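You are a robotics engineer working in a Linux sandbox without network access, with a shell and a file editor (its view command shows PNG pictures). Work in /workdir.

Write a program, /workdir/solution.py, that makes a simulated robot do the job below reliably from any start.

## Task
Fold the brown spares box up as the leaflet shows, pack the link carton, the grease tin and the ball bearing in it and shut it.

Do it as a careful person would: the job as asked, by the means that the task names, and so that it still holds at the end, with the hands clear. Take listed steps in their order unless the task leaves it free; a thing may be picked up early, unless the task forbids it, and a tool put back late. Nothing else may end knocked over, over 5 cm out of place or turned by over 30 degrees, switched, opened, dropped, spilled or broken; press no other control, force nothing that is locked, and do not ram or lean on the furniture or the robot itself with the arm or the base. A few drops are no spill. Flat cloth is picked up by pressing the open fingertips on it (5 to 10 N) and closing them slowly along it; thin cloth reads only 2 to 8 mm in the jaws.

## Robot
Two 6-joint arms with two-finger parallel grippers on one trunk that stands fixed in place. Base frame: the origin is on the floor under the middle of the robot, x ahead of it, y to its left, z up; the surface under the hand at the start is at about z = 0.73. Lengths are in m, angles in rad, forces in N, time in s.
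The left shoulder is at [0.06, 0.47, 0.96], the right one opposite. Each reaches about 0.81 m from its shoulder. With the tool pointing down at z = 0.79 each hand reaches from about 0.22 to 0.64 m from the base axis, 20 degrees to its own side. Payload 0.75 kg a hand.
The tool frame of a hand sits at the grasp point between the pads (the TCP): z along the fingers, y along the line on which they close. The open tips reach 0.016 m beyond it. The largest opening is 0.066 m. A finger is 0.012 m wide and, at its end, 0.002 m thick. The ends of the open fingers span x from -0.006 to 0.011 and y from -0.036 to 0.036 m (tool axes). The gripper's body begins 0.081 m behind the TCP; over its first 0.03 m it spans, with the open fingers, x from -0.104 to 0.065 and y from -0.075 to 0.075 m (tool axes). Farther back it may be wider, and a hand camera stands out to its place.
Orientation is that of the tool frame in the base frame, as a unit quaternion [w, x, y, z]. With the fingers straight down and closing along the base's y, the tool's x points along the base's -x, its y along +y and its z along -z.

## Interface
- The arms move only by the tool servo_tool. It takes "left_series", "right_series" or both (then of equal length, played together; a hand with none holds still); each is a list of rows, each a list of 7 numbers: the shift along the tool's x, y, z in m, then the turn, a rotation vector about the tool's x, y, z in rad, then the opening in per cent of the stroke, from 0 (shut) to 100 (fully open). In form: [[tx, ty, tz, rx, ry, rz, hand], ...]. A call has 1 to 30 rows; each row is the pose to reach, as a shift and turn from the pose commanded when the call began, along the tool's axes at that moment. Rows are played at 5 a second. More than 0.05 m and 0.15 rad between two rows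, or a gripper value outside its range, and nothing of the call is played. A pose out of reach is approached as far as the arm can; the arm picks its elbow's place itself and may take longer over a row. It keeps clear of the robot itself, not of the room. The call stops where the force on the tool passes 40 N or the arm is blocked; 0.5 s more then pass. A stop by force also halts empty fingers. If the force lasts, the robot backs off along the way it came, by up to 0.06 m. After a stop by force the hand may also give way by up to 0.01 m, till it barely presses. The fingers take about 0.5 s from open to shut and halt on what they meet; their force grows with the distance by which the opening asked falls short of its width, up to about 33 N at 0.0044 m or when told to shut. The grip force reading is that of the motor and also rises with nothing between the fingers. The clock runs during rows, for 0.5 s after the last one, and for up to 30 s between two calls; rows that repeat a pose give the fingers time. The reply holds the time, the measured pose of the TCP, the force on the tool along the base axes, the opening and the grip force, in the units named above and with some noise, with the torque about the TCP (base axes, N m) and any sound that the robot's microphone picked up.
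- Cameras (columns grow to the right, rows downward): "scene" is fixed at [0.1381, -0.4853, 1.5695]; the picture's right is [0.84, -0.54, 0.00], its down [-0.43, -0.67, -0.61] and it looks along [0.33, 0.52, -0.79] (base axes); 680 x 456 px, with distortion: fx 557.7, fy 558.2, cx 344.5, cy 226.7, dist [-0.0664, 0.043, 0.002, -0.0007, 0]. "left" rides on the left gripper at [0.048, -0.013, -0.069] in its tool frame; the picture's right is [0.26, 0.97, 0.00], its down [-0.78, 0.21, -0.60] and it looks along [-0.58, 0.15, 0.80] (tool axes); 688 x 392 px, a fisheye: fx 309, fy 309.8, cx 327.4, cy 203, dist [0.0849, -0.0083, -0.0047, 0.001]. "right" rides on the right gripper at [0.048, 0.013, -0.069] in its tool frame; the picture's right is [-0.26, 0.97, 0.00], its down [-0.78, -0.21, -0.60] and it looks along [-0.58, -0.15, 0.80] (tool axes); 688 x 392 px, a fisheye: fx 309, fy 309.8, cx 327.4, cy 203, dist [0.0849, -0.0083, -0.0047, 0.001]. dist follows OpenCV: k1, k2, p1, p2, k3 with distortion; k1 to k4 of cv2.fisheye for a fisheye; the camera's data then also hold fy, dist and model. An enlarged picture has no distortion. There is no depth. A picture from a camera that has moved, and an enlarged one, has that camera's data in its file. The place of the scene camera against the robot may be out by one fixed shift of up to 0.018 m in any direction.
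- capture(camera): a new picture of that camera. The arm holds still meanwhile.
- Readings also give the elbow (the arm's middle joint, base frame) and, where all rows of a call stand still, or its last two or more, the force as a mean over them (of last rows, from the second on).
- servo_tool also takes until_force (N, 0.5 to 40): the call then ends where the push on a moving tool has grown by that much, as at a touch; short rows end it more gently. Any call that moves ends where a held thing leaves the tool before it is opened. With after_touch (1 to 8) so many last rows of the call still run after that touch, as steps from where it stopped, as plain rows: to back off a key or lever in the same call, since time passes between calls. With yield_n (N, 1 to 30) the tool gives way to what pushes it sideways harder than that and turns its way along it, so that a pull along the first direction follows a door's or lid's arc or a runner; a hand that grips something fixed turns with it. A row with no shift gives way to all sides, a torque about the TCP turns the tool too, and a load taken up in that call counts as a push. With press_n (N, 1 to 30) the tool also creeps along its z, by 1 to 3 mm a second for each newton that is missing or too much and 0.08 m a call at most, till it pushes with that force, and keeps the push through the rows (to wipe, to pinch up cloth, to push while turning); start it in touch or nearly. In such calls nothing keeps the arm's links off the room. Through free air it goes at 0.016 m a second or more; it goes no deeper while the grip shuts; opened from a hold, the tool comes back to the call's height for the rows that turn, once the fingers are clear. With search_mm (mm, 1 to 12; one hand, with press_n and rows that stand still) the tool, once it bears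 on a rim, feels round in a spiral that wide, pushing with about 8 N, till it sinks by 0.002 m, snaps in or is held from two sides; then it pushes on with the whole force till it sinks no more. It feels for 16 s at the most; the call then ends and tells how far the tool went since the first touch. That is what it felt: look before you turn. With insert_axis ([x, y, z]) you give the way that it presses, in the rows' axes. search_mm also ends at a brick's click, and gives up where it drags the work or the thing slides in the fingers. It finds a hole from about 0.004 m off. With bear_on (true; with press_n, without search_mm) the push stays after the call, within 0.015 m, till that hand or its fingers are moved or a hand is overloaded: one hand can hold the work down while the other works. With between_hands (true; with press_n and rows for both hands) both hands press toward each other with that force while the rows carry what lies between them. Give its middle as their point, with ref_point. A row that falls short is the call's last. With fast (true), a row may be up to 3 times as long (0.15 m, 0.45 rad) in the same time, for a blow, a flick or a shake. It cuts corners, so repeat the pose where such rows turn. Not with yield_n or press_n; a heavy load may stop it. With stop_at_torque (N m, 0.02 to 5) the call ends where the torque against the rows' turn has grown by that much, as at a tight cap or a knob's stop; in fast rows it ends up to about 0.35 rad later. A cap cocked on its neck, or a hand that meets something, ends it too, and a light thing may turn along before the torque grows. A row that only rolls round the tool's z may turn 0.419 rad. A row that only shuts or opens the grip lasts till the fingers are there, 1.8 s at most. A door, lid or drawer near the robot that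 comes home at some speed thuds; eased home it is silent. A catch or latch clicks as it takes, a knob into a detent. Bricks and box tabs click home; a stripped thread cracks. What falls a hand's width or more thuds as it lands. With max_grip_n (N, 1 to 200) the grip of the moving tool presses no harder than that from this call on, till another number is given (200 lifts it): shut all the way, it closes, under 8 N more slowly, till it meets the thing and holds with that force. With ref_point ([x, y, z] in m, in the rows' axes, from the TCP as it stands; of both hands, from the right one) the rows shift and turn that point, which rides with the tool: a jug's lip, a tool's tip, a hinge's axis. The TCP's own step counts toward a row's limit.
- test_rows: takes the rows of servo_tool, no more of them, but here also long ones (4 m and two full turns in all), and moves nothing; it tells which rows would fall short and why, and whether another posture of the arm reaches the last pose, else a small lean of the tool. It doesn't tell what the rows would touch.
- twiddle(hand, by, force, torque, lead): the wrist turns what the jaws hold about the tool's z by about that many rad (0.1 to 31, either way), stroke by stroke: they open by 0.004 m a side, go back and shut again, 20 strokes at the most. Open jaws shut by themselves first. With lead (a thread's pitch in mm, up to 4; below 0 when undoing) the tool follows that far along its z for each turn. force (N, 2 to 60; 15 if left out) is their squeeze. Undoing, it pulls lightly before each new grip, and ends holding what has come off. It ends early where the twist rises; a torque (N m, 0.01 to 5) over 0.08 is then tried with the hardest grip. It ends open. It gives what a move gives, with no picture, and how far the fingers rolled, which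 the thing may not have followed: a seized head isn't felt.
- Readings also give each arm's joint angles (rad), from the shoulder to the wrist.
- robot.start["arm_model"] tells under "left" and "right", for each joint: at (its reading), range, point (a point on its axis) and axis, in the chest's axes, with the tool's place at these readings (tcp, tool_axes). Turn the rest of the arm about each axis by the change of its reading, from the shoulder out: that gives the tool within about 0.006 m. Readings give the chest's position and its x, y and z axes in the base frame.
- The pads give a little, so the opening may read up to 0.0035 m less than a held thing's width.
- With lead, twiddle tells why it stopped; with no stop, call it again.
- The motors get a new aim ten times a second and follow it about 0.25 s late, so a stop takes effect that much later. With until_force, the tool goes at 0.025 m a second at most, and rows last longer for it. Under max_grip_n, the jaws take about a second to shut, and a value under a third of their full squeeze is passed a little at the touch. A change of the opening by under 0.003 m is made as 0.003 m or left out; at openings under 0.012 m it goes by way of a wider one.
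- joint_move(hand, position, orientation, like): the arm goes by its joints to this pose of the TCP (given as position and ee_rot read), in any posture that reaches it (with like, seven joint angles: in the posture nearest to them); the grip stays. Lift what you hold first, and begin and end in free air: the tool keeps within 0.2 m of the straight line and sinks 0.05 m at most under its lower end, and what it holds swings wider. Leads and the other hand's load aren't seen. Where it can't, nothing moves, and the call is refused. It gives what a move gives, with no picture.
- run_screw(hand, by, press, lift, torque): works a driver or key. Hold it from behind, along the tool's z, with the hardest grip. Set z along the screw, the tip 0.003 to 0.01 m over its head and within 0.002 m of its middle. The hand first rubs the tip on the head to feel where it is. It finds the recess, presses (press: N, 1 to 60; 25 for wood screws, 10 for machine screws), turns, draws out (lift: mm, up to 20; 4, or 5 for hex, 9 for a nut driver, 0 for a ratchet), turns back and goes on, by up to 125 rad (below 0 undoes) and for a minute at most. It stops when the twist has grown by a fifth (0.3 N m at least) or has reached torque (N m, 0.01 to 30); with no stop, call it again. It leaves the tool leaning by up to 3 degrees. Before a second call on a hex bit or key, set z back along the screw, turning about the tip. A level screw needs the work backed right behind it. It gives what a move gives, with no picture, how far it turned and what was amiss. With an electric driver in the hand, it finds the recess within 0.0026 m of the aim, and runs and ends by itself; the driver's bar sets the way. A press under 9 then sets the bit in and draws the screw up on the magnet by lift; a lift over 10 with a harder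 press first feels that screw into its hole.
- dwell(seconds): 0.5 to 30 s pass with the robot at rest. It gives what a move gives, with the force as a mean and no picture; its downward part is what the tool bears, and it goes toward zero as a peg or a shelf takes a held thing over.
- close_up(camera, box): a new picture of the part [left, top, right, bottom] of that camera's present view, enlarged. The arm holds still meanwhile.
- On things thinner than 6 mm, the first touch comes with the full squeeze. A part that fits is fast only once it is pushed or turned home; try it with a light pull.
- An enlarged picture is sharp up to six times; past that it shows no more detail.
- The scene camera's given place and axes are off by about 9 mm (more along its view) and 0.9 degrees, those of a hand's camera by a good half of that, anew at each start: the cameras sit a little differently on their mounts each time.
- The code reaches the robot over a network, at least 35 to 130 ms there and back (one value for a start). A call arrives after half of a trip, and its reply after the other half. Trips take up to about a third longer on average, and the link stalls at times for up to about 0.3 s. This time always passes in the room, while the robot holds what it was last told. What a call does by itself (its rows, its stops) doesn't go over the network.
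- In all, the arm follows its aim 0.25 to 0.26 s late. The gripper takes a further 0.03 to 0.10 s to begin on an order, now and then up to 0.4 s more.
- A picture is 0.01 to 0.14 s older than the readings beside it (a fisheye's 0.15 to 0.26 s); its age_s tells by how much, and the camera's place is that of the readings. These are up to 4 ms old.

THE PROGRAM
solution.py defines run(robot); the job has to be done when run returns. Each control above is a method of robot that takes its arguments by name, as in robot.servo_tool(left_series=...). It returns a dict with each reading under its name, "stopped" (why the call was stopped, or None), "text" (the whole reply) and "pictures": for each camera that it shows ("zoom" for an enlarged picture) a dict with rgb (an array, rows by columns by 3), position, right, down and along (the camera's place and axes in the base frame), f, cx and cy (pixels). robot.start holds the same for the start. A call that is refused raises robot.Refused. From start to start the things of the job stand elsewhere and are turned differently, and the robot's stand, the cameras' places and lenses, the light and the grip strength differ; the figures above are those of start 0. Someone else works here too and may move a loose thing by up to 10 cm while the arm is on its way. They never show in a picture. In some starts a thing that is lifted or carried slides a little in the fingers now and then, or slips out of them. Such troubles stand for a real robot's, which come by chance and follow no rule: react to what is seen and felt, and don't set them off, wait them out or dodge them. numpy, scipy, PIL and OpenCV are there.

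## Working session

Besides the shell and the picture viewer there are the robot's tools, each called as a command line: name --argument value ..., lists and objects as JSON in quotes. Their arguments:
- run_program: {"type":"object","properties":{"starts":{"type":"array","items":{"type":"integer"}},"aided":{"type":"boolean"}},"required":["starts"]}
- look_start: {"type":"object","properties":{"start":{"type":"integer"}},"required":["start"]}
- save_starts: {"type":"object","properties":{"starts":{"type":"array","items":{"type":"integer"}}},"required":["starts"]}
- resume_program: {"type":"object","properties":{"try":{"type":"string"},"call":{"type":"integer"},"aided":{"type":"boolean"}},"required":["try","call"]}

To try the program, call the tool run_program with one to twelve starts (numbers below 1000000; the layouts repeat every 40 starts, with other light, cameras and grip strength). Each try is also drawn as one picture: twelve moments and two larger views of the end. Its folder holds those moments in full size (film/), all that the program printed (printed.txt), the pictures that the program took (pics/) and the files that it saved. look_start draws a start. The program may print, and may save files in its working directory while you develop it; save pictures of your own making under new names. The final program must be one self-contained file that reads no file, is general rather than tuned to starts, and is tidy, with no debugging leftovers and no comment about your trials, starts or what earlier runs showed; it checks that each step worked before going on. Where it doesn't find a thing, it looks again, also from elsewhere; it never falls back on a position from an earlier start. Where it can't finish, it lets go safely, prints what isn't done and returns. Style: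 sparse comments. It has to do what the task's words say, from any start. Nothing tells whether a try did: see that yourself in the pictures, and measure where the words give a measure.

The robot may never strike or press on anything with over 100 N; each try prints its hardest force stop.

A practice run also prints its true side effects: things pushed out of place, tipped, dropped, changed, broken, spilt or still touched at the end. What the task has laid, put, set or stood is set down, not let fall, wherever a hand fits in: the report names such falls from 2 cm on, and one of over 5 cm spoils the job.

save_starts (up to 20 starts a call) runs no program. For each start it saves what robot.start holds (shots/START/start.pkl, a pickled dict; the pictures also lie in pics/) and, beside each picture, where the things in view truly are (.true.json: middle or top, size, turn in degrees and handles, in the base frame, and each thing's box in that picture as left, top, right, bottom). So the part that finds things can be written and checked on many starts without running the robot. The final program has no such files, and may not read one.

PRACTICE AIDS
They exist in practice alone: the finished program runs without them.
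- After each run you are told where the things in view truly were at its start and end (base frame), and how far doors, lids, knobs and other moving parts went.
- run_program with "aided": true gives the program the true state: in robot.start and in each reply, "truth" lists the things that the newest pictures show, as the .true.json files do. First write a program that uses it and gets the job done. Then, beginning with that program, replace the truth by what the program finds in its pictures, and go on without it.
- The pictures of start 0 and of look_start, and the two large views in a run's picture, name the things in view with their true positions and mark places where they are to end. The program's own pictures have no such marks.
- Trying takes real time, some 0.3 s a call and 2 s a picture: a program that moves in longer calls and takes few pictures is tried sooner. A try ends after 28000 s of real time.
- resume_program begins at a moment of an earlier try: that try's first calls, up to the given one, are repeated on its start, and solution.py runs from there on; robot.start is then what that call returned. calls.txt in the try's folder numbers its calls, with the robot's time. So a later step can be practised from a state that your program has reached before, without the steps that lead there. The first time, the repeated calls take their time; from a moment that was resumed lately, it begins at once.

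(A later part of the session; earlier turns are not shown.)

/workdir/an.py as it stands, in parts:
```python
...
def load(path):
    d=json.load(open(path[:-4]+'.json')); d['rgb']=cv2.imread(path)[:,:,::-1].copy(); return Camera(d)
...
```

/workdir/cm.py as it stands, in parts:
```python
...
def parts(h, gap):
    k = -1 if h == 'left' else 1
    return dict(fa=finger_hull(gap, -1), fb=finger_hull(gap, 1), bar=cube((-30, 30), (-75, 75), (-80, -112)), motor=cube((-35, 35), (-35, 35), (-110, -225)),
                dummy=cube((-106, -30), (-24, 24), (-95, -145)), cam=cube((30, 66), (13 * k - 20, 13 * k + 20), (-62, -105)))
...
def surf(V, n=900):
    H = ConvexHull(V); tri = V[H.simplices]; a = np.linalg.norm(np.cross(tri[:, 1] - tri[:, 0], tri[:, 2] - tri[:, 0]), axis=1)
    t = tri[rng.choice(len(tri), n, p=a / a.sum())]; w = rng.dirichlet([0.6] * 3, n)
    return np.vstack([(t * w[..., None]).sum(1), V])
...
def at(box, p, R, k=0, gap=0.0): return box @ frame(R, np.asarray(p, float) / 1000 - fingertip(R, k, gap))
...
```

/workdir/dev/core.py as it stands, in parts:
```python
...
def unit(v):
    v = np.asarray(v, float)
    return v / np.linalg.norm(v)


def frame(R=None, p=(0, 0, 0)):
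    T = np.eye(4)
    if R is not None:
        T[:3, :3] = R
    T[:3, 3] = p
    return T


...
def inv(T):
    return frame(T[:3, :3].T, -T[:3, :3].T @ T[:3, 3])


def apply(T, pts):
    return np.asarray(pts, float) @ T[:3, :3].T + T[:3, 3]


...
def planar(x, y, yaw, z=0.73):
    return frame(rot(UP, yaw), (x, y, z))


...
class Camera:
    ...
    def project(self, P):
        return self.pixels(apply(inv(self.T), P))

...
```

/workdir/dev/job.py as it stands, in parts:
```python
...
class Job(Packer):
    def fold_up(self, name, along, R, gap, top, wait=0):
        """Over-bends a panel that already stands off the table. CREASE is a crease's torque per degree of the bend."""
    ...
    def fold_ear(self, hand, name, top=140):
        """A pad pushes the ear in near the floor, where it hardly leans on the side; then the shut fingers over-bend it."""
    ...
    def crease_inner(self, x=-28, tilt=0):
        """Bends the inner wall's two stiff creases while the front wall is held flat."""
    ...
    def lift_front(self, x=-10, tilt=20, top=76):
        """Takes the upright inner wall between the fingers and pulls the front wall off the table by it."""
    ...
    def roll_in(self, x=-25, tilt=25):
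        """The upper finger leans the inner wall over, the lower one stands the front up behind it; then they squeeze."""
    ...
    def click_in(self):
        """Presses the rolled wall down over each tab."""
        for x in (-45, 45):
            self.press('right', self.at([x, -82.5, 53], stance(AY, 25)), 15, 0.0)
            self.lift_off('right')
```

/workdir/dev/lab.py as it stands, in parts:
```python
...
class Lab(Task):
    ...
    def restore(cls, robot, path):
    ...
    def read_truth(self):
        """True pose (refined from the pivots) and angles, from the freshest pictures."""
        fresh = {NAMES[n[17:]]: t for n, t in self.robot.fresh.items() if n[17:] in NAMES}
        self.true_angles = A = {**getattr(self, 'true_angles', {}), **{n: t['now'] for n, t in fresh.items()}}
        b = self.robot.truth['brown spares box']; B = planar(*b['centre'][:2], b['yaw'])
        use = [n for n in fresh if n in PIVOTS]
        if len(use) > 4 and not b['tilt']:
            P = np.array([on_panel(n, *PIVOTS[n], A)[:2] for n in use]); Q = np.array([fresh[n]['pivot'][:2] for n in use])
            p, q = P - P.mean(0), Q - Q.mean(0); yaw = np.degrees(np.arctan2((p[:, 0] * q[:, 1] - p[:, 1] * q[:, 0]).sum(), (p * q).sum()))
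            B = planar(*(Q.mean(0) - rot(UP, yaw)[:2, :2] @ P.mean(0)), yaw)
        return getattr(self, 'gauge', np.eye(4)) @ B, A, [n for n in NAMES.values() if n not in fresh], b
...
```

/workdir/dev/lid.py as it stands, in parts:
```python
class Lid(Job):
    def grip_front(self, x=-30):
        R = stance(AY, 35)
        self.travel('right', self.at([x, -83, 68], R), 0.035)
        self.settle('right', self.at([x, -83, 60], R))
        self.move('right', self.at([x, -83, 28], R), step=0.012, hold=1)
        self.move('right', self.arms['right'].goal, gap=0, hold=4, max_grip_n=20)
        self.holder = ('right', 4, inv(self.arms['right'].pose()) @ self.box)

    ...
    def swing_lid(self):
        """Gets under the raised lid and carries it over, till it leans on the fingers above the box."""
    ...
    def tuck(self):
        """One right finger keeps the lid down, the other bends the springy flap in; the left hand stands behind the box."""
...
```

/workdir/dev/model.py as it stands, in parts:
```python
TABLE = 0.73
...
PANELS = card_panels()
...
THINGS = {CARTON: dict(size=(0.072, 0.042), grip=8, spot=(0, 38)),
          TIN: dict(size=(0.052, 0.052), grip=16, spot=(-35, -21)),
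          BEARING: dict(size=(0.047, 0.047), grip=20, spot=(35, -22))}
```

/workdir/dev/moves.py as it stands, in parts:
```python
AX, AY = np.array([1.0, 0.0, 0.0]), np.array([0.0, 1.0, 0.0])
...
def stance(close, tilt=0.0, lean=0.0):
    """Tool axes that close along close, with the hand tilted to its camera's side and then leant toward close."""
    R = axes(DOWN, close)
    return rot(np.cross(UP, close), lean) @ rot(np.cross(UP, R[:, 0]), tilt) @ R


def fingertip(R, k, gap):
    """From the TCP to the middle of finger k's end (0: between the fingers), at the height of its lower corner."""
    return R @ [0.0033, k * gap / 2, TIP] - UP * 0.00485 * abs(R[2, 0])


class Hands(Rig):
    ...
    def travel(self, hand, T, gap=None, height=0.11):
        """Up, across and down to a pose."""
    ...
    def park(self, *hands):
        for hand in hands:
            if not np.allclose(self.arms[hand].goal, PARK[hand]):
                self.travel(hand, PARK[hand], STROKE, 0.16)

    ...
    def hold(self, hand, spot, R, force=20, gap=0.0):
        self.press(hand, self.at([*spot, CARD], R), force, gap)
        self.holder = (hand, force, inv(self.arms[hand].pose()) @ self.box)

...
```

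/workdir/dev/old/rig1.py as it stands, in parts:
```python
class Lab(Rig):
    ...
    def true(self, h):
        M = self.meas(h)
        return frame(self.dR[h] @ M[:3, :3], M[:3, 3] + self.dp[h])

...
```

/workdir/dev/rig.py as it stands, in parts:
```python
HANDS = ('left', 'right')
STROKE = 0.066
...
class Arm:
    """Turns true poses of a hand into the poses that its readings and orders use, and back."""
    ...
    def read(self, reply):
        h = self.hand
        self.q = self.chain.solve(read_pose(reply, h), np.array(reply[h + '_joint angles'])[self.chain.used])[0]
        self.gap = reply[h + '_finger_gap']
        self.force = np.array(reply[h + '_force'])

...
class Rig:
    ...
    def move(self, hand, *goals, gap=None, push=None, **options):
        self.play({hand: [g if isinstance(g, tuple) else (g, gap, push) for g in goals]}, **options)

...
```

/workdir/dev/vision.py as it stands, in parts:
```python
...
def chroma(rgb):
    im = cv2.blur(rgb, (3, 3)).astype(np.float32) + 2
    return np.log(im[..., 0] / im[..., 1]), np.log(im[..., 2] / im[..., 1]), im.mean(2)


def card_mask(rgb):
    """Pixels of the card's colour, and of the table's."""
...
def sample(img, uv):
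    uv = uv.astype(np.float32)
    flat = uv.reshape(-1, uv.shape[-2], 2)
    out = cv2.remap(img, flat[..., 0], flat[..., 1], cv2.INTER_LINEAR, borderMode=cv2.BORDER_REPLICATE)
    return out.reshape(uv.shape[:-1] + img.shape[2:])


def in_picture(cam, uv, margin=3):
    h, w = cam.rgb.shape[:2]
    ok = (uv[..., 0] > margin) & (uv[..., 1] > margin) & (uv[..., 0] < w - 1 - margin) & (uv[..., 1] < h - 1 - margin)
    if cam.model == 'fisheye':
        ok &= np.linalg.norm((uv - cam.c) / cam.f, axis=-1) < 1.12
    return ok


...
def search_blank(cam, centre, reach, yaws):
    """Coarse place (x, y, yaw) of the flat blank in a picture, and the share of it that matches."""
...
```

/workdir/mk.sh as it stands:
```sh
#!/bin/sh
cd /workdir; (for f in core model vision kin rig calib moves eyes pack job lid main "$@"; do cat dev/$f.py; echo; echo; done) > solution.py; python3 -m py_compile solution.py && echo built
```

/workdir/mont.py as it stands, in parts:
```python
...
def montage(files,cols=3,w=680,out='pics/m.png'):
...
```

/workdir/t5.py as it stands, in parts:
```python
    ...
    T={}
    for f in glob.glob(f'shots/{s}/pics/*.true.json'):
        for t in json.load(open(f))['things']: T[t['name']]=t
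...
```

```bash
cd /workdir; cat runs/065_start2/log.txt | head -30; head -70 runs/065_start2/calls.txt | tail -42 | cut -c1-150; ls runs/065_start2/pics | grep png | head -40 | tr '\n' ' '
```

```text
  TEXT 4 taken
  TEXT 6 taken
  TEXT 8 taken
  TEXT 10 taken
  TEXT 12 taken
  TEXT 14 taken
  TEXT 16 taken
  TEXT 18 taken
  TEXT 20 taken
  TEXT 23 taken
  TEXT 25 taken
  TEXT 27 taken
  TEXT 29 taken
  TEXT 31 taken
  TEXT 33 taken
  TEXT 35 taken
  TEXT 37 taken
[40 58s] views [('l', 181, np.float64(4.0)), ('l', 177, np.float64(1.1)), ('l', 150, np.float64(3.8)), ('l', 171, np.float64(2.6)), ('l', 210, np.float64(5.5)), ('l', 203, np.float64(4.4)), ('l', 179, np.float64(1.8)), ('l', 141, np.float64(6.3)), ('r', 156, np.float64(2.4)), ('r', 201, np.float64(2.3)), ('r', 260, np.float64(1.8)), ('r', 186, np.float64(1.3)), ('r', 201, np.float64(2.9)), ('r', 163, np.float64(6.8)), ('r', 143, np.float64(2.8)), ('r', 173, np.float64(4.6)), 207] gauge [2.9 0.2 0. ] 0.12
[40 58s] === checkpoint stow
  TEXT 42 taken
[42 63s] rake link carton [ 0.617 -0.127] [ 0.52 -0.26]
  TEXT 44 taken
  TEXT 53 taken
[53 81s] rake ball bearing [ 0.442 -0.13 ] [ 0.3  -0.26]
  TEXT 55 taken
  TEXT 60 heard: thud
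  TEXT 63 taken
[66 97s] rake ball bearing [ 0.386 -0.265] [ 0.3  -0.26]
  TEXT 68 taken
  TEXT 77 taken
29 44.9 s capture
30 47.5 s servo_tool
31 47.6 s capture
32 49.7 s servo_tool
33 49.8 s capture
34 51.4 s servo_tool
35 51.7 s capture
36 54.1 s servo_tool
37 54.2 s capture
38 58.1 s servo_tool
39 59.9 s close_up
40 60.1 s close_up
41 63.3 s servo_tool
42 63.4 s capture
43 68.2 s servo_tool
44 68.3 s capture
45 69.5 s servo_tool
46 70.4 s servo_tool
47 71.2 s servo_tool
48 72.4 s servo_tool
49 73.4 s servo_tool
50 77.2 s servo_tool
51 78.6 s servo_tool
52 81.2 s servo_tool
53 81.2 s capture
54 84.5 s servo_tool
55 84.6 s capture
56 85.8 s servo_tool
57 86.6 s servo_tool
58 87.8 s servo_tool
59 88.8 s servo_tool
60 93.0 s servo_tool
61 94.3 s servo_tool
62 96.9 s servo_tool
63 97.0 s capture
64 97.1 s close_up
65 97.2 s close_up
66 97.3 s close_up
67 100.0 s servo_tool
68 100.1 s capture
69 100.2 s close_up
70 101.4 s servo_tool
000_left.png 000_right.png 000_scene.png 004_scene.png 006_left.png 009_left.png 011_left.png 014_left.png 016_left.png 019_left.png 021_left.png 024_left.png 028_right.png 030_right.png 033_right.png 035_right.png 038_right.png 040_right.png 042_right.png 045_right.png 047_zoom.png 049_zoom.png 051_right.png 054_right.png 065_right.png 068_right.png 077_right.png 078_zoom.png 079_zoom.png 080_zoom.png 083_right.png 084_zoom.png 093_right.png 094_zoom.png 095_zoom.png 096_zoom.png 099_right.png 100_zoom.png 109_right.png 110_zoom.png 
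```

```bash
cd /workdir && python3 - <<'E'
from mont import montage
montage([f'runs/065_start2/pics/{n}.png' for n in ('051_right','054_right','065_right','068_right','077_right','078_zoom')],3,600)
E
```

```text
(no output)
```

View /workdir/pics/m.png

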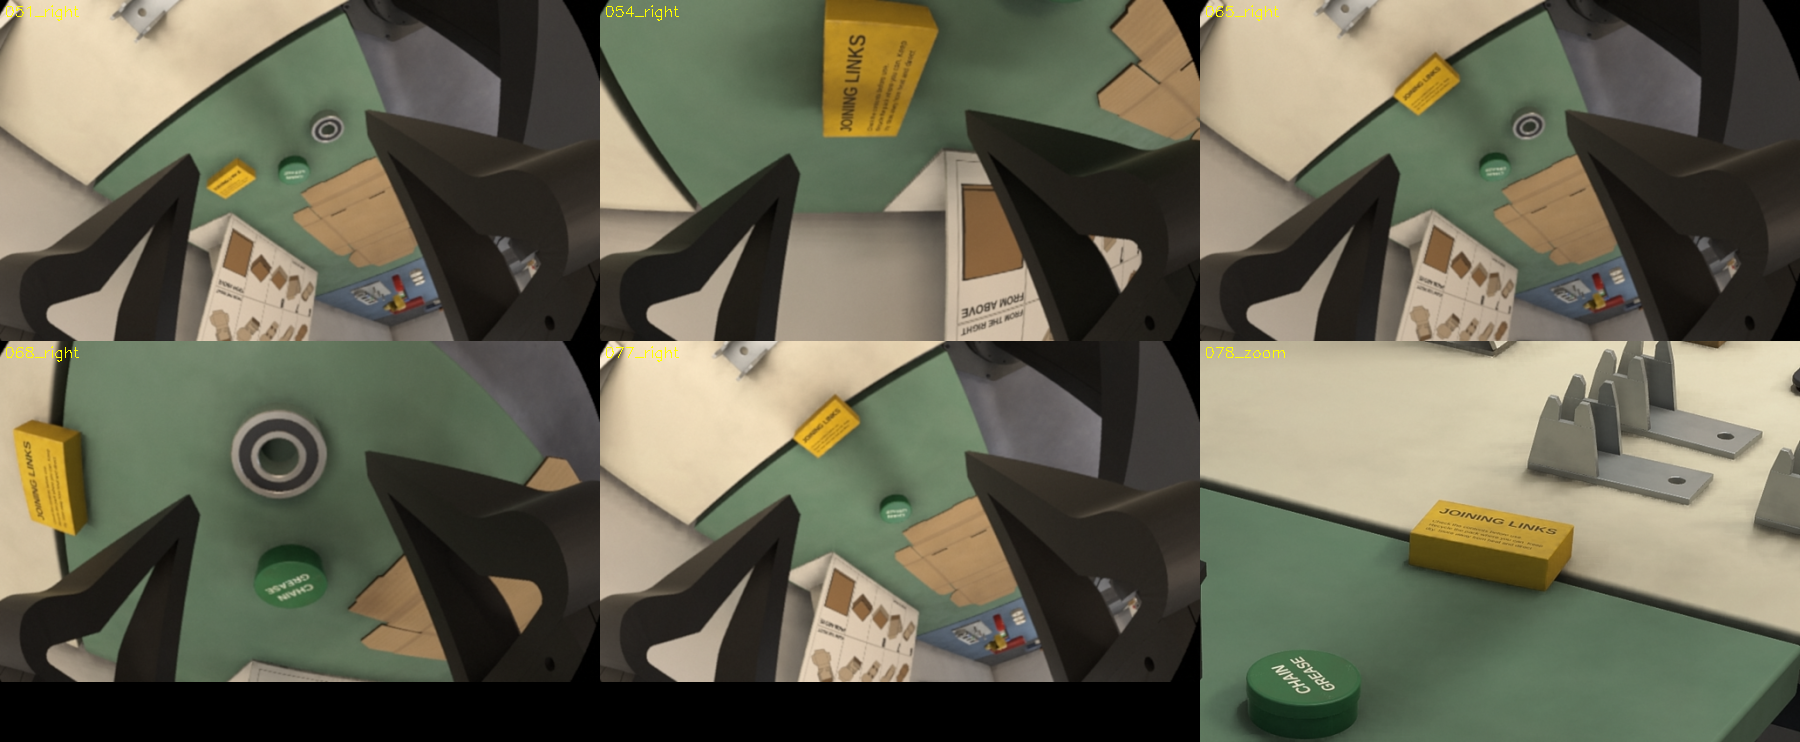

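```bash
cd /workdir && ./mk.sh && cat > t6.py <<'E'
from cm import *
import json,glob
ims=[]
for s in range(40):
    S=pickle.load(open(f'shots/{s}/start.pkl','rb')); cam=Camera(S['pictures']['scene'])
    T={}
    for f in glob.glob(f'shots/{s}/pics/*.true.json'):
        for t in json.load(open(f))['things']: T[t['name']]=t
    b=T['brown spares box']; B=planar(*b['centre'][:2],b['yaw'])
    place,sc=search_blank(cam,B[:2,3],0.06,b['yaw']+np.arange(-2,3,2))
    cam.T=frame(p=[B[0,3]-place[0],B[1,3]-place[1],0])@cam.T
    X,Y=np.meshgrid(np.arange(0.15,0.85,0.004),np.arange(-0.55,0.8,0.004),indexing='ij')
    uv=cam.project(np.stack([X,Y,X*0+TABLE],-1))
    card,table=card_mask(cam.rgb); a,bb,v=chroma(cam.rgb)
    g=(sample(((a<-0.1)&(bb<-0.04)&(v>35)).astype(np.float32),uv)>0.5)&in_picture(cam,uv)
    g=cv2.morphologyEx(g.astype(np.uint8),cv2.MORPH_OPEN,np.ones((5,5)))
    n,lab,st_,_=cv2.connectedComponentsWithStats(g); g=np.isin(lab,np.where(st_[:,4]>600)[0][1:])
    print(s,f"x {X[g].min():.3f}..{X[g].max():.2f} y {Y[g].min():.3f}..{Y[g].max():.2f}  box {B[0,3]:.3f} {B[1,3]:.3f} items xmin {min(T[n]['centre'][0] for n in THINGS):.2f} ymin {min(T[n]['centre'][1] for n in THINGS):.2f}")
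    im=sample(cam.rgb,uv)[::-1,::-1].copy()
    for x in (0.25,0.3): cv2.line(im,(0,int((0.85-x)/0.004)),(400,int((0.85-x)/0.004)),(255,0,0))
    for y in (-0.3,0): cv2.line(im,(int((0.8-y)/0.004),0),(int((0.8-y)/0.004),200),(255,0,0))
    cv2.putText(im,str(s),(2,14),0,0.5,(255,255,0)); ims.append(im[:,:,::-1])
from mont import montage
montage(ims,5,338)
E
python3 t6.py
```

```text
built
0 x 0.254..0.74 y -0.366..0.53  box 0.383 0.051 items xmin 0.43 ymin -0.28
1 x 0.290..0.79 y -0.278..0.63  box 0.433 0.145 items xmin 0.39 ymin -0.21
2 x 0.338..0.83 y -0.246..0.62  box 0.466 0.181 items xmin 0.44 ymin -0.13
3 x 0.246..0.73 y -0.398..0.47  box 0.411 0.017 items xmin 0.36 ymin -0.35
4 x 0.230..0.75 y -0.390..0.53  box 0.435 0.046 items xmin 0.39 ymin -0.28
5 x 0.250..0.73 y -0.310..0.57  box 0.408 0.124 items xmin 0.40 ymin -0.19
6 x 0.290..0.79 y -0.266..0.62  box 0.455 0.147 items xmin 0.46 ymin -0.20
7 x 0.282..0.78 y -0.250..0.61  box 0.455 0.155 items xmin 0.36 ymin -0.20
8 x 0.242..0.72 y -0.314..0.58  box 0.375 0.121 items xmin 0.31 ymin -0.23
9 x 0.242..0.75 y -0.310..0.57  box 0.401 0.205 items xmin 0.34 ymin -0.23
10 x 0.294..0.79 y -0.306..0.57  box 0.413 0.122 items xmin 0.42 ymin -0.26
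11 x 0.246..0.73 y -0.322..0.57  box 0.380 0.131 items xmin 0.30 ymin -0.22
12 x 0.238..0.72 y -0.306..0.58  box 0.421 0.032 items xmin 0.32 ymin -0.22
13 x 0.294..0.79 y -0.254..0.63  box 0.457 0.180 items xmin 0.36 ymin -0.17
14 x 0.294..0.79 y -0.366..0.53  box 0.444 0.090 items xmin 0.35 ymin -0.22
15 x 0.290..0.77 y -0.302..0.57  box 0.462 0.041 items xmin 0.39 ymin -0.19
16 x 0.238..0.68 y -0.262..0.63  box 0.376 0.067 items xmin 0.32 ymin -0.20
17 x 0.246..0.73 y -0.274..0.63  box 0.445 0.188 items xmin 0.30 ymin -0.17
18 x 0.246..0.73 y -0.258..0.62  box 0.366 0.147 items xmin 0.34 ymin -0.14
19 x 0.242..0.73 y -0.362..0.53  box 0.440 0.049 items xmin 0.29 ymin -0.24
20 x 0.246..0.74 y -0.254..0.62  box 0.390 0.158 items xmin 0.31 ymin -0.18
21 x 0.238..0.73 y -0.310..0.57  box 0.380 0.119 items xmin 0.30 ymin -0.25
22 x 0.250..0.72 y -0.350..0.52  box 0.408 0.070 items xmin 0.32 ymin -0.32
23 x 0.298..0.79 y -0.262..0.62  box 0.440 0.118 items xmin 0.37 ymin -0.18
24 x 0.246..0.74 y -0.326..0.58  box 0.399 0.113 items xmin 0.32 ymin -0.18
25 x 0.246..0.73 y -0.254..0.62  box 0.387 0.058 items xmin 0.31 ymin -0.20
26 x 0.294..0.79 y -0.278..0.63  box 0.444 0.188 items xmin 0.40 ymin -0.18
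27 x 0.246..0.74 y -0.318..0.58  box 0.401 0.061 items xmin 0.48 ymin -0.22
28 x 0.246..0.75 y -0.330..0.58  box 0.411 0.033 items xmin 0.34 ymin -0.24
29 x 0.242..0.73 y -0.290..0.55  box 0.369 0.122 items xmin 0.34 ymin -0.25
30 x 0.254..0.74 y -0.254..0.63  box 0.388 0.107 items xmin 0.30 ymin -0.19
31 x 0.246..0.72 y -0.262..0.62  box 0.384 0.169 items xmin 0.36 ymin -0.10
32 x 0.230..0.74 y -0.322..0.58  box 0.401 0.130 items xmin 0.29 ymin -0.21
33 x 0.242..0.74 y -0.386..0.48  box 0.409 0.002 items xmin 0.29 ymin -0.30
34 x 0.242..0.74 y -0.326..0.57  box 0.432 0.127 items xmin 0.32 ymin -0.23
35 x 0.290..0.79 y -0.314..0.58  box 0.445 0.130 items xmin 0.37 ymin -0.26
36 x 0.246..0.73 y -0.362..0.53  box 0.420 0.016 items xmin 0.42 ymin -0.31
37 x 0.246..0.72 y -0.350..0.51  box 0.378 0.018 items xmin 0.33 ymin -0.24
38 x 0.238..0.74 y -0.330..0.59  box 0.390 0.077 items xmin 0.39 ymin -0.21
39 x 0.286..0.79 y -0.262..0.62  box 0.470 0.180 items xmin 0.34 ymin -0.20
```

View /workdir/pics/m.png

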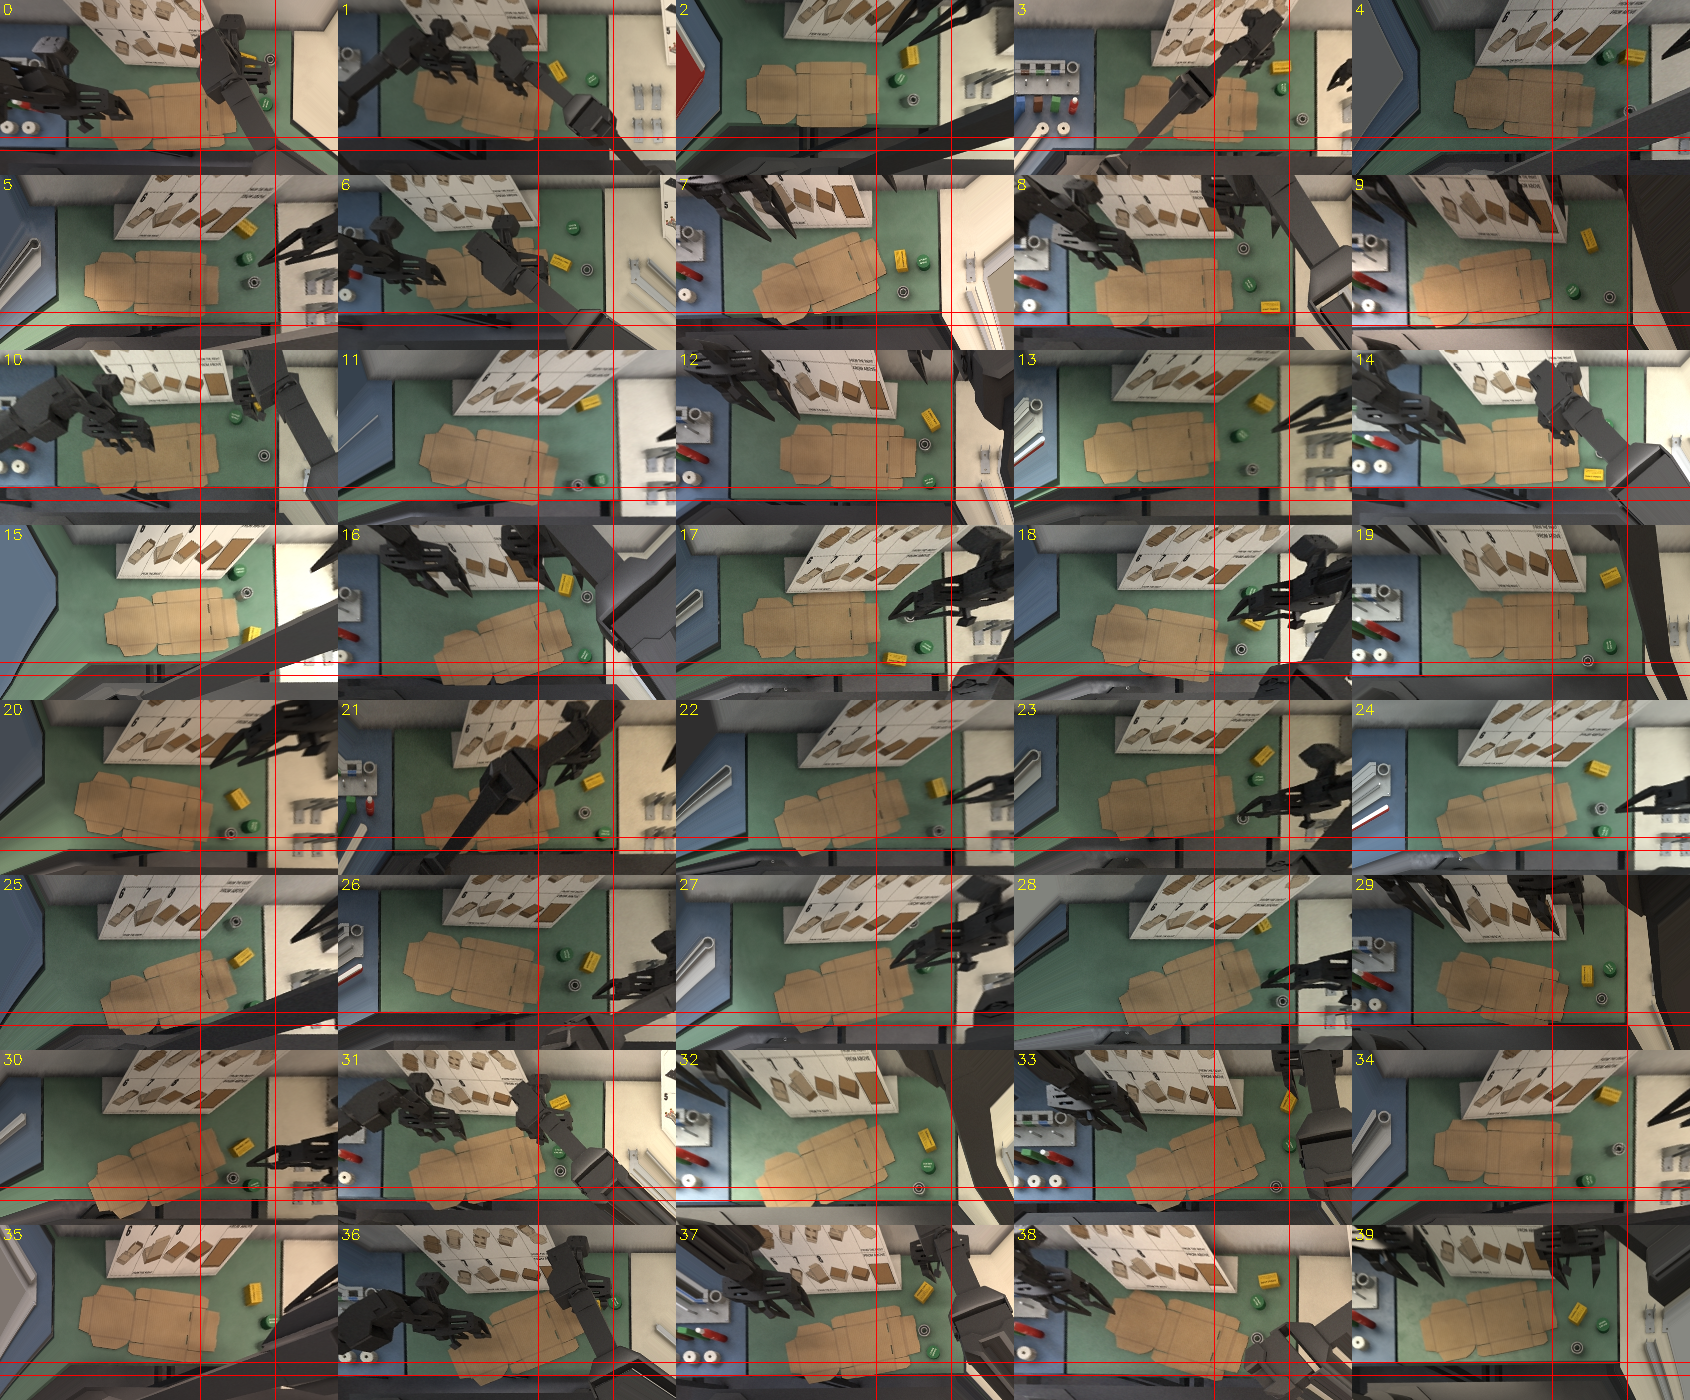

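```bash
cd /workdir
cat > t3.py <<'E'
from cm import *
import sys
class D(Dry):
    def play(self, paths, **kw):
        for goals in zip(*paths.values()):
            for h,(T,gap,push) in zip(paths,goals):
                a=self.arms[h]; a.goal=T; a.grip=a.gap=a.grip if gap is None else gap
                d=np.linalg.norm(apply(T,[0,0,-0.2])-a.chain.shoulder); self.r[h]=max(self.r[h],d)
    def take(self,r): pass
    def follow(self): pass
    def settle(self,h,T,gap=None,**k): self.move(h,T,gap=gap)
    def tip(self,hand,k=0):
        T=inv(self.box)@self.arms[hand].goal; return (T[:3,3]+fingertip(T[:3,:3],k,self.arms[hand].gap))*1000
Arm.pose=lambda s: s.goal
class R_:
    def dwell(self,**k): pass
Z=dict.fromkeys(PANELS,0.0)
S={**Z,'side+':90,'side-':90}; E={**S,'bear+':90,'bear-':90,'fear+':68,'fear-':68}; Fr={**E,'front':90,'top':90,'inner':90}; W={**Fr,'wing+':98,'wing-':98,'flap':60}
def pry(d,*a):
    d.arms['left'].gap=0.066
    old=d.move
    def mv(h,*g,gap=None,**k): old(h,*g,gap=0.066 if gap==0 else gap,**k)
    d.move=mv; d.pry('left',*a)
ops={
'pry inner':(Z,lambda d:pry(d,AY,(0,-136.6),-AY,53.4,12,44)),
'pry side+':(Z,lambda d:pry(d,AX,(81.5,0),AX,50.1)),
'side+':({**Z,'side+':20},lambda d:(d.hold('right',(-22,-50),stance(-AX,42),gap=STROKE),d.fold_up('side+',20,stance(AX,22,8),STROKE,154))),
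'side-':({**Z,'side-':20},lambda d:(d.hold('right',(22,-50),stance(-AX,42),gap=STROKE),d.fold_up('side-',20,stance(AX,14,-8),STROKE,154))),
'bear+':({**S,'bear+':-40},lambda d:(d.hold('right',(0,-56),stance(-AX,43),18),d.fold_ear('left','bear+'))),
'fear+':({**S,'fear+':-40},lambda d:(d.hold('left',(0,28),stance(AX,38),18),d.fold_ear('right','fear+'))),
'crease':({**E,'top':4,'inner':11},lambda d:d.crease_inner()),
'lift':({**E,'top':52,'inner':15},lambda d:(d.hold('left',(8,20),stance(AX,42),25),d.lift_front())),
'roll':({**E,'top':52,'inner':15,'front':18},lambda d:(d.hold('left',(8,20),stance(AX,42),25),d.roll_in())),
'click':(Fr,lambda d:(d.hold('left',(8,20),stance(AX,42),25),d.click_in())),
'put':(Fr,lambda d:(d.move('right',d.at([0,38,82],stance(AY)),d.at([35,-22,82],stance(AY))),d.hold('left',(0,175),stance(AX,20)))),
'pry wing+':(Fr,lambda d:pry(d,AX,(77,235),AX,41.6,0)),
'wing+':({**Fr,'wing+':20},lambda d:(d.hold('right',(-25,173),stance(AX,-22),20,0.03),d.fold_up('wing+',254,stance(AX,20,7),STROKE,166))),
'wing-':({**Fr,'wing-':20},lambda d:(d.hold('right',(25,173),stance(AX,-22),20,0.03),d.fold_up('wing-',254,stance(AX,10,-7),STROKE,166))),
'swing':({**W,'back':10,'lid':3},lambda d:(d.grip_front(),d.swing_lid())),
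'tuck':({**W,'back':90,'lid':61,'flap':51},lambda d:d.tuck()),
}
for n,(A,f) in ops.items():
    y0={'l':0.11,'r':0.11,'c':0.11}.get(n[0],0.155) if n not in('crease',) else 0.155
    if n=='put': y0=-0.07
    if n in('pry wing+','wing+','wing-','swing','tuck'): y0=-0.118
    out=[]
    for x,dy in ((0.39,0),(0.428,0),(0.428,0.03),(0.428,-0.03)):
        d=D(planar(x,y0+dy,0),A); d.robot=R_(); d.r={h:0 for h in HANDS}; f(d); out.append(f"L{d.r['left']:.3f} R{d.r['right']:.3f}")
    print(f'{n:10s} y{y0}',' | '.join(out))
E
python3 t3.py
```

```text
Traceback (most recent call last):
  File "/workdir/t3.py", line 48, in <module>
    d=D(planar(x,y0+dy,0),A); d.robot=R_(); d.r={h:0 for h in HANDS}; f(d); out.append(f"L{d.r['left']:.3f} R{d.r['right']:.3f}")
  File "/workdir/cm.py", line 43, in __init__
    super().__init__(R_()); self.anchor = lambda h: None; self.box, self.angles = box, dict(angles); self.worst = []
    ~~~~~~~~~~~~~~~~^^^^^^
  File "/workdir/solution.py", line 504, in __init__
    self.arms = {h: Arm(robot.start, h) for h in HANDS}
                    ~~~^^^^^^^^^^^^^^^^
  File "/workdir/solution.py", line 470, in __init__
    self.resume(start)
    ~~~~~~~~~~~^^^^^^^
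  File "/workdir/solution.py", line 480, in resume
    self.cmd, self.goal, self.push, self.adrift = read_pose(reply, self.hand), self.pose(), np.zeros(3), True
                                                                               ~~~~~~~~~^^
  File "/workdir/t3.py", line 14, in <lambda>
    Arm.pose=lambda s: s.goal
                       ^^^^^^
AttributeError: 'Arm' object has no attribute 'goal'
```

```bash
cd /workdir && sed -i 's/^Arm.pose=lambda s: s.goal/Arm.pose=lambda s: getattr(s,"goal",PARK[s.hand])/' t3.py && python3 t3.py
```

```text
pry inner  y0.155 L0.577 R0.000 | L0.597 R0.000 | L0.573 R0.000 | L0.622 R0.000
pry side+  y0.155 L0.559 R0.000 | L0.590 R0.000 | L0.574 R0.000 | L0.606 R0.000
side+      y0.155 L0.519 R0.535 | L0.554 R0.558 | L0.543 R0.581 | L0.566 R0.535
side-      y0.155 L0.378 R0.562 | L0.408 R0.586 | L0.390 R0.609 | L0.426 R0.564
bear+      y0.155 L0.459 R0.541 | L0.495 R0.565 | L0.489 R0.588 | L0.503 R0.543
fear+      y0.155 L0.369 R0.584 | L0.404 R0.613 | L0.393 R0.632 | L0.416 R0.595
crease     y0.155 L0.446 R0.472 | L0.475 R0.498 | L0.458 R0.520 | L0.494 R0.477
lift       y0.11 L0.397 R0.573 | L0.430 R0.590 | L0.417 R0.617 | L0.444 R0.565
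roll       y0.11 L0.397 R0.541 | L0.430 R0.558 | L0.417 R0.584 | L0.444 R0.531
click      y0.11 L0.397 R0.578 | L0.430 R0.597 | L0.417 R0.623 | L0.444 R0.573
put        y-0.07 L0.447 R0.555 | L0.476 R0.578 | L0.458 R0.601 | L0.495 R0.556
pry wing+  y-0.118 L0.574 R0.000 | L0.604 R0.000 | L0.587 R0.000 | L0.622 R0.000
wing+      y-0.118 L0.527 R0.540 | L0.560 R0.563 | L0.546 R0.586 | L0.575 R0.539
wing-      y-0.118 L0.417 R0.570 | L0.444 R0.594 | L0.425 R0.617 | L0.465 R0.573
swing      y-0.118 L0.525 R0.326 | L0.550 R0.348 | L0.528 R0.372 | L0.572 R0.326
tuck       y-0.118 L0.475 R0.490 | L0.502 R0.517 | L0.482 R0.537 | L0.523 R0.498
```

```bash
cd /workdir && cat > dev/x.py <<'E'
def run(robot):
    g = Lab.restore(robot, '/workdir/runs/065_start25/ck_stow.pkl')
    for h, k in (('left', 1), ('right', -1)):
        a = g.arms[h]; R = stance(AX * k, 20)
        d = unit([0.35, -0.4 * k, 0.04])
        def pose(r): return frame(R, a.chain.shoulder + d * r + R[:, 2] * 0.2)
        g.travel(h, pose(0.55))
        for r in (0.57, 0.58, 0.587, 0.593, 0.598, 0.602):
            try: g.move(h, pose(r), hold=1); print(h, r, a.q[2].round(2), a.offset[2].round(3), ((a.pose() - a.goal)[:3, 3] * 1000).round(1))
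            except Trouble as e: print(h, r, e); break
        g.park(h)
E
./mk.sh lab x
```

```text
built
```

resume_program --try "065_start25" --call 40 --aided true

```text
start 25: the program crashed; ended at 73 s after 7 calls; force stops 0; side effects: none; picture: runs/066_start25/film.png
truly, at the start (base frame, m): brown spares box middle [0.387, 0.058, 0.731], turned 17.0 degrees; link carton middle [0.507, -0.158, 0.739], turned 128.0 degrees; brown spares box inside top [0.387, 0.059, 0.733], turned 17.0 degrees; grease tin middle [0.309, -0.201, 0.739], turned -51.0 degrees; ball bearing middle [0.648, -0.13, 0.739], turned -22.0 degrees; brown spares box back wall middle [0.355, 0.165, 0.731], turned to -0.0 degrees (shut 90.0, open 0.0); brown spares box left side middle [0.285, 0.027, 0.731], turned to 0.0 degrees (shut 90.0, open 0.0); brown spares box left back ear middle [0.253, 0.134, 0.731], turned to 0.0 degrees (shut 90.0, open 0.0); brown spares box right side middle [0.489, 0.088, 0.731], turned to -0.0 degrees (shut 90.0, open 0.0); brown spares box right back ear middle [0.457, 0.195, 0.731], turned to 0.0 degrees (shut 90.0, open 0.0); brown spares box front wall middle [0.419, -0.049, 0.731], turned to -0.0 degrees (shut 90.0, open 0.0); brown spares box inner wall middle [0.436, -0.103, 0.731], turned to -0.0 degrees (shut 90.0, open 0.0); brown spares box left front ear middle [0.318, -0.081, 0.731], turned to -0.0 degrees (shut 90.0, open 0.0); brown spares box wall top middle [0.427, -0.076, 0.731], turned to -0.0 degrees (shut 90.0, open 0.0); brown spares box lid middle [0.324, 0.267, 0.731], turned to -0.0 degrees (shut 90.0, open 0.0); wheel fork middle [0.404, -0.389, 0.751], turned -88.0 degrees
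truly, at the end (base frame, m): brown spares box middle [0.387, 0.058, 0.731], turned 17.0 degrees; link carton middle [0.507, -0.158, 0.739], turned 128.0 degrees; brown spares box inside top [0.387, 0.059, 0.733], turned 17.0 degrees; grease tin middle [0.309, -0.201, 0.739], turned -51.0 degrees; ball bearing middle [0.648, -0.13, 0.739], turned -22.0 degrees; brown spares box front wall middle [0.419, -0.049, 0.731], turned to -0.0 degrees (shut 90.0, open 0.0); brown spares box wall top middle [0.427, -0.076, 0.731], turned to -0.0 degrees (shut 90.0, open 0.0); brown spares box inner wall middle [0.436, -0.103, 0.731], turned to -0.0 degrees (shut 90.0, open 0.0); brown spares box right front ear middle [0.522, -0.019, 0.731], turned to -0.0 degrees (shut 90.0, open 0.0); brown spares box left front ear middle [0.318, -0.081, 0.731], turned to -0.0 degrees (shut 90.0, open 0.0); brown spares box right side middle [0.489, 0.088, 0.731], turned to -0.0 degrees (shut 90.0, open 0.0); brown spares box left side middle [0.285, 0.027, 0.731], turned to 0.0 degrees (shut 90.0, open 0.0); brown spares box back wall middle [0.355, 0.165, 0.731], turned to -0.0 degrees (shut 90.0, open 0.0); brown spares box right back ear middle [0.457, 0.195, 0.731], turned to 0.0 degrees (shut 90.0, open 0.0); wheel fork middle [0.274, -0.461, 0.751], turned -87.0 degrees; brown spares box left back ear middle [0.253, 0.134, 0.731], turned to 0.0 degrees (shut 90.0, open 0.0)
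truly, parts that move: brown spares box back wall turns from 90 (shut) to 0 (open) degrees: -0 at the start, -0 to -0 on the way, -0 at the end; brown spares box left side turns from 90 (shut) to 0 (open) degrees: 0 at the start, 0 to 0 on the way, 0 at the end; brown spares box left back ear turns from 90 (shut) to 0 (open) degrees: 0 at the start, 0 to 0 on the way, 0 at the end; brown spares box right side turns from 90 (shut) to 0 (open) degrees: -0 at the start, -0 to -0 on the way, -0 at the end; brown spares box right back ear turns from 90 (shut) to 0 (open) degrees: 0 at the start, 0 to 0 on the way, 0 at the end; brown spares box front wall turns from 90 (shut) to 0 (open) degrees: -0 at the start, -0 to -0 on the way, -0 at the end; brown spares box inner wall turns from 90 (shut) to 0 (open) degrees: -0 at the start, -0 to -0 on the way, -0 at the end; brown spares box left front ear turns from 90 (shut) to 0 (open) degrees: -0 at the start, -0 to -0 on the way, -0 at the end
left 0.57 0.88 0.002 [ 1.   0.4 -1.3]
left 0.58 0.76 0.002 [ 1.1 -0.  -1. ]
left 0.587 0.66 0.002 [ 1.3 -0.5 -1.4]
left 0.593 0.59 0.002 [ 2.1 -0.9 -1.2]
left 0.598 0.53 0.002 [ 0.6  0.5 -1.4]
left 0.602 0.44 0.002 [ 0.4  0.6 -2. ]
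Traceback (most recent call last):
  File "solution.py", line 1520, in run
    g.park(h)
    ~~~~~~^^^
  File "solution.py", line 759, in park
    self.travel(hand, PARK[hand], STROKE, 0.16)
    ~~~~~~~~~~~^^^^^^^^^^^^^^^^^^^^^^^^^^^^^^^^
  File "solution.py", line 754, in travel
    self.move(hand, (up, None, None), (over, gap, None), (T, gap, None), step=0.03, turn=0.12)
    ~~~~~~~~~^^^^^^^^^^^^^^^^^^^^^^^^^^^^^^^^^^^^^^^^^^^^^^^^^^^^^^^^^^^^^^^^^^^^^^^^^^^^^^^^^
  File "solution.py", line 556, in move
    self.play({hand: [g if isinstance(g, tuple) else (g, gap, push) for g in goals]}, **options)
    ~~~~~~~~~^^^^^^^^^^^^^^^^^^^^^^^^^^^^^^^^^^^^^^^^^^^^^^^^^^^^^^^^^^^^^^^^^^^^^^^^^^^^^^^^^^^
  File "solution.py", line 1490, in play
    try: super().play(paths, **kw)
         ~~~~~~~~~~~~^^^^^^^^^^^^^
  File "solution.py", line 535, in play
    orders = {h: self.arms[h].orders(r)[:30] for h, r in rows.items()}
                 ~~~~~~~~~~~~~~~~~~~^^^
  File "solution.py", line 492, in orders
    raise Trouble(f'the {self.hand} hand cannot reach {T[:3, 3].round(3)}')
<run_path>.Trouble: the left hand cannot reach [ 0.455 -0.05   0.866]
```

```bash
cd /workdir && ./mk.sh && python3 - <<'E'
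exec(open('t3.py').read().split('for n,(A,f) in ops.items()')[0])
class E2(D):
    def play(self,paths,**kw):
        for goals in zip(*paths.values()):
            for h,(T,gap,push) in zip(paths,goals):
                a=self.arms[h]; a.goal=T; a.grip=a.gap=a.grip if gap is None else gap
                if h=='right':
                    for n,V in parts(h,a.gap).items():
                        P=apply(inv(self.box)@T,surf(V,300))*1000
                        self.P.append(P[P[:,2]<26])
for n in ('side+','bear+','fear+','crease','lift','roll','click'):
    A,f=ops[n]; d=E2(planar(0.39,0.14,0),A); d.robot=R_(); d.P=[]; f(d); P=np.vstack(d.P)
    i=P[:,1].argmin(); print(n,'furthest low point',P[i].round(),'lowest beyond Y=-200:',P[P[:,1]<-200][:,2].min() if (P[:,1]<-200).any() else None, P[P[:,1]<-230][:,0].min() if (P[:,1]<-230).any() else None, P[P[:,1]<-230][:,0].max() if (P[:,1]<-230).any() else None)
E
```

```text
built
side+ furthest low point [ -22. -154.   26.] lowest beyond Y=-200: None None None
bear+ furthest low point [   4. -162.   26.] lowest beyond Y=-200: None None None
fear+ furthest low point [  36. -155.   25.] lowest beyond Y=-200: None None None
crease furthest low point [ -39. -231.   26.] lowest beyond Y=-200: 3.333582719833982 -39.391469043257466 -33.33540477145313
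lift furthest low point [ -15. -166.   25.] lowest beyond Y=-200: None None None
roll furthest low point [ -12. -228.   26.] lowest beyond Y=-200: 15.357321964603363 None NoneTraceback (most recent call last):
  File "<stdin>", line 13, in <module>
ValueError: attempt to get argmin of an empty sequence
```

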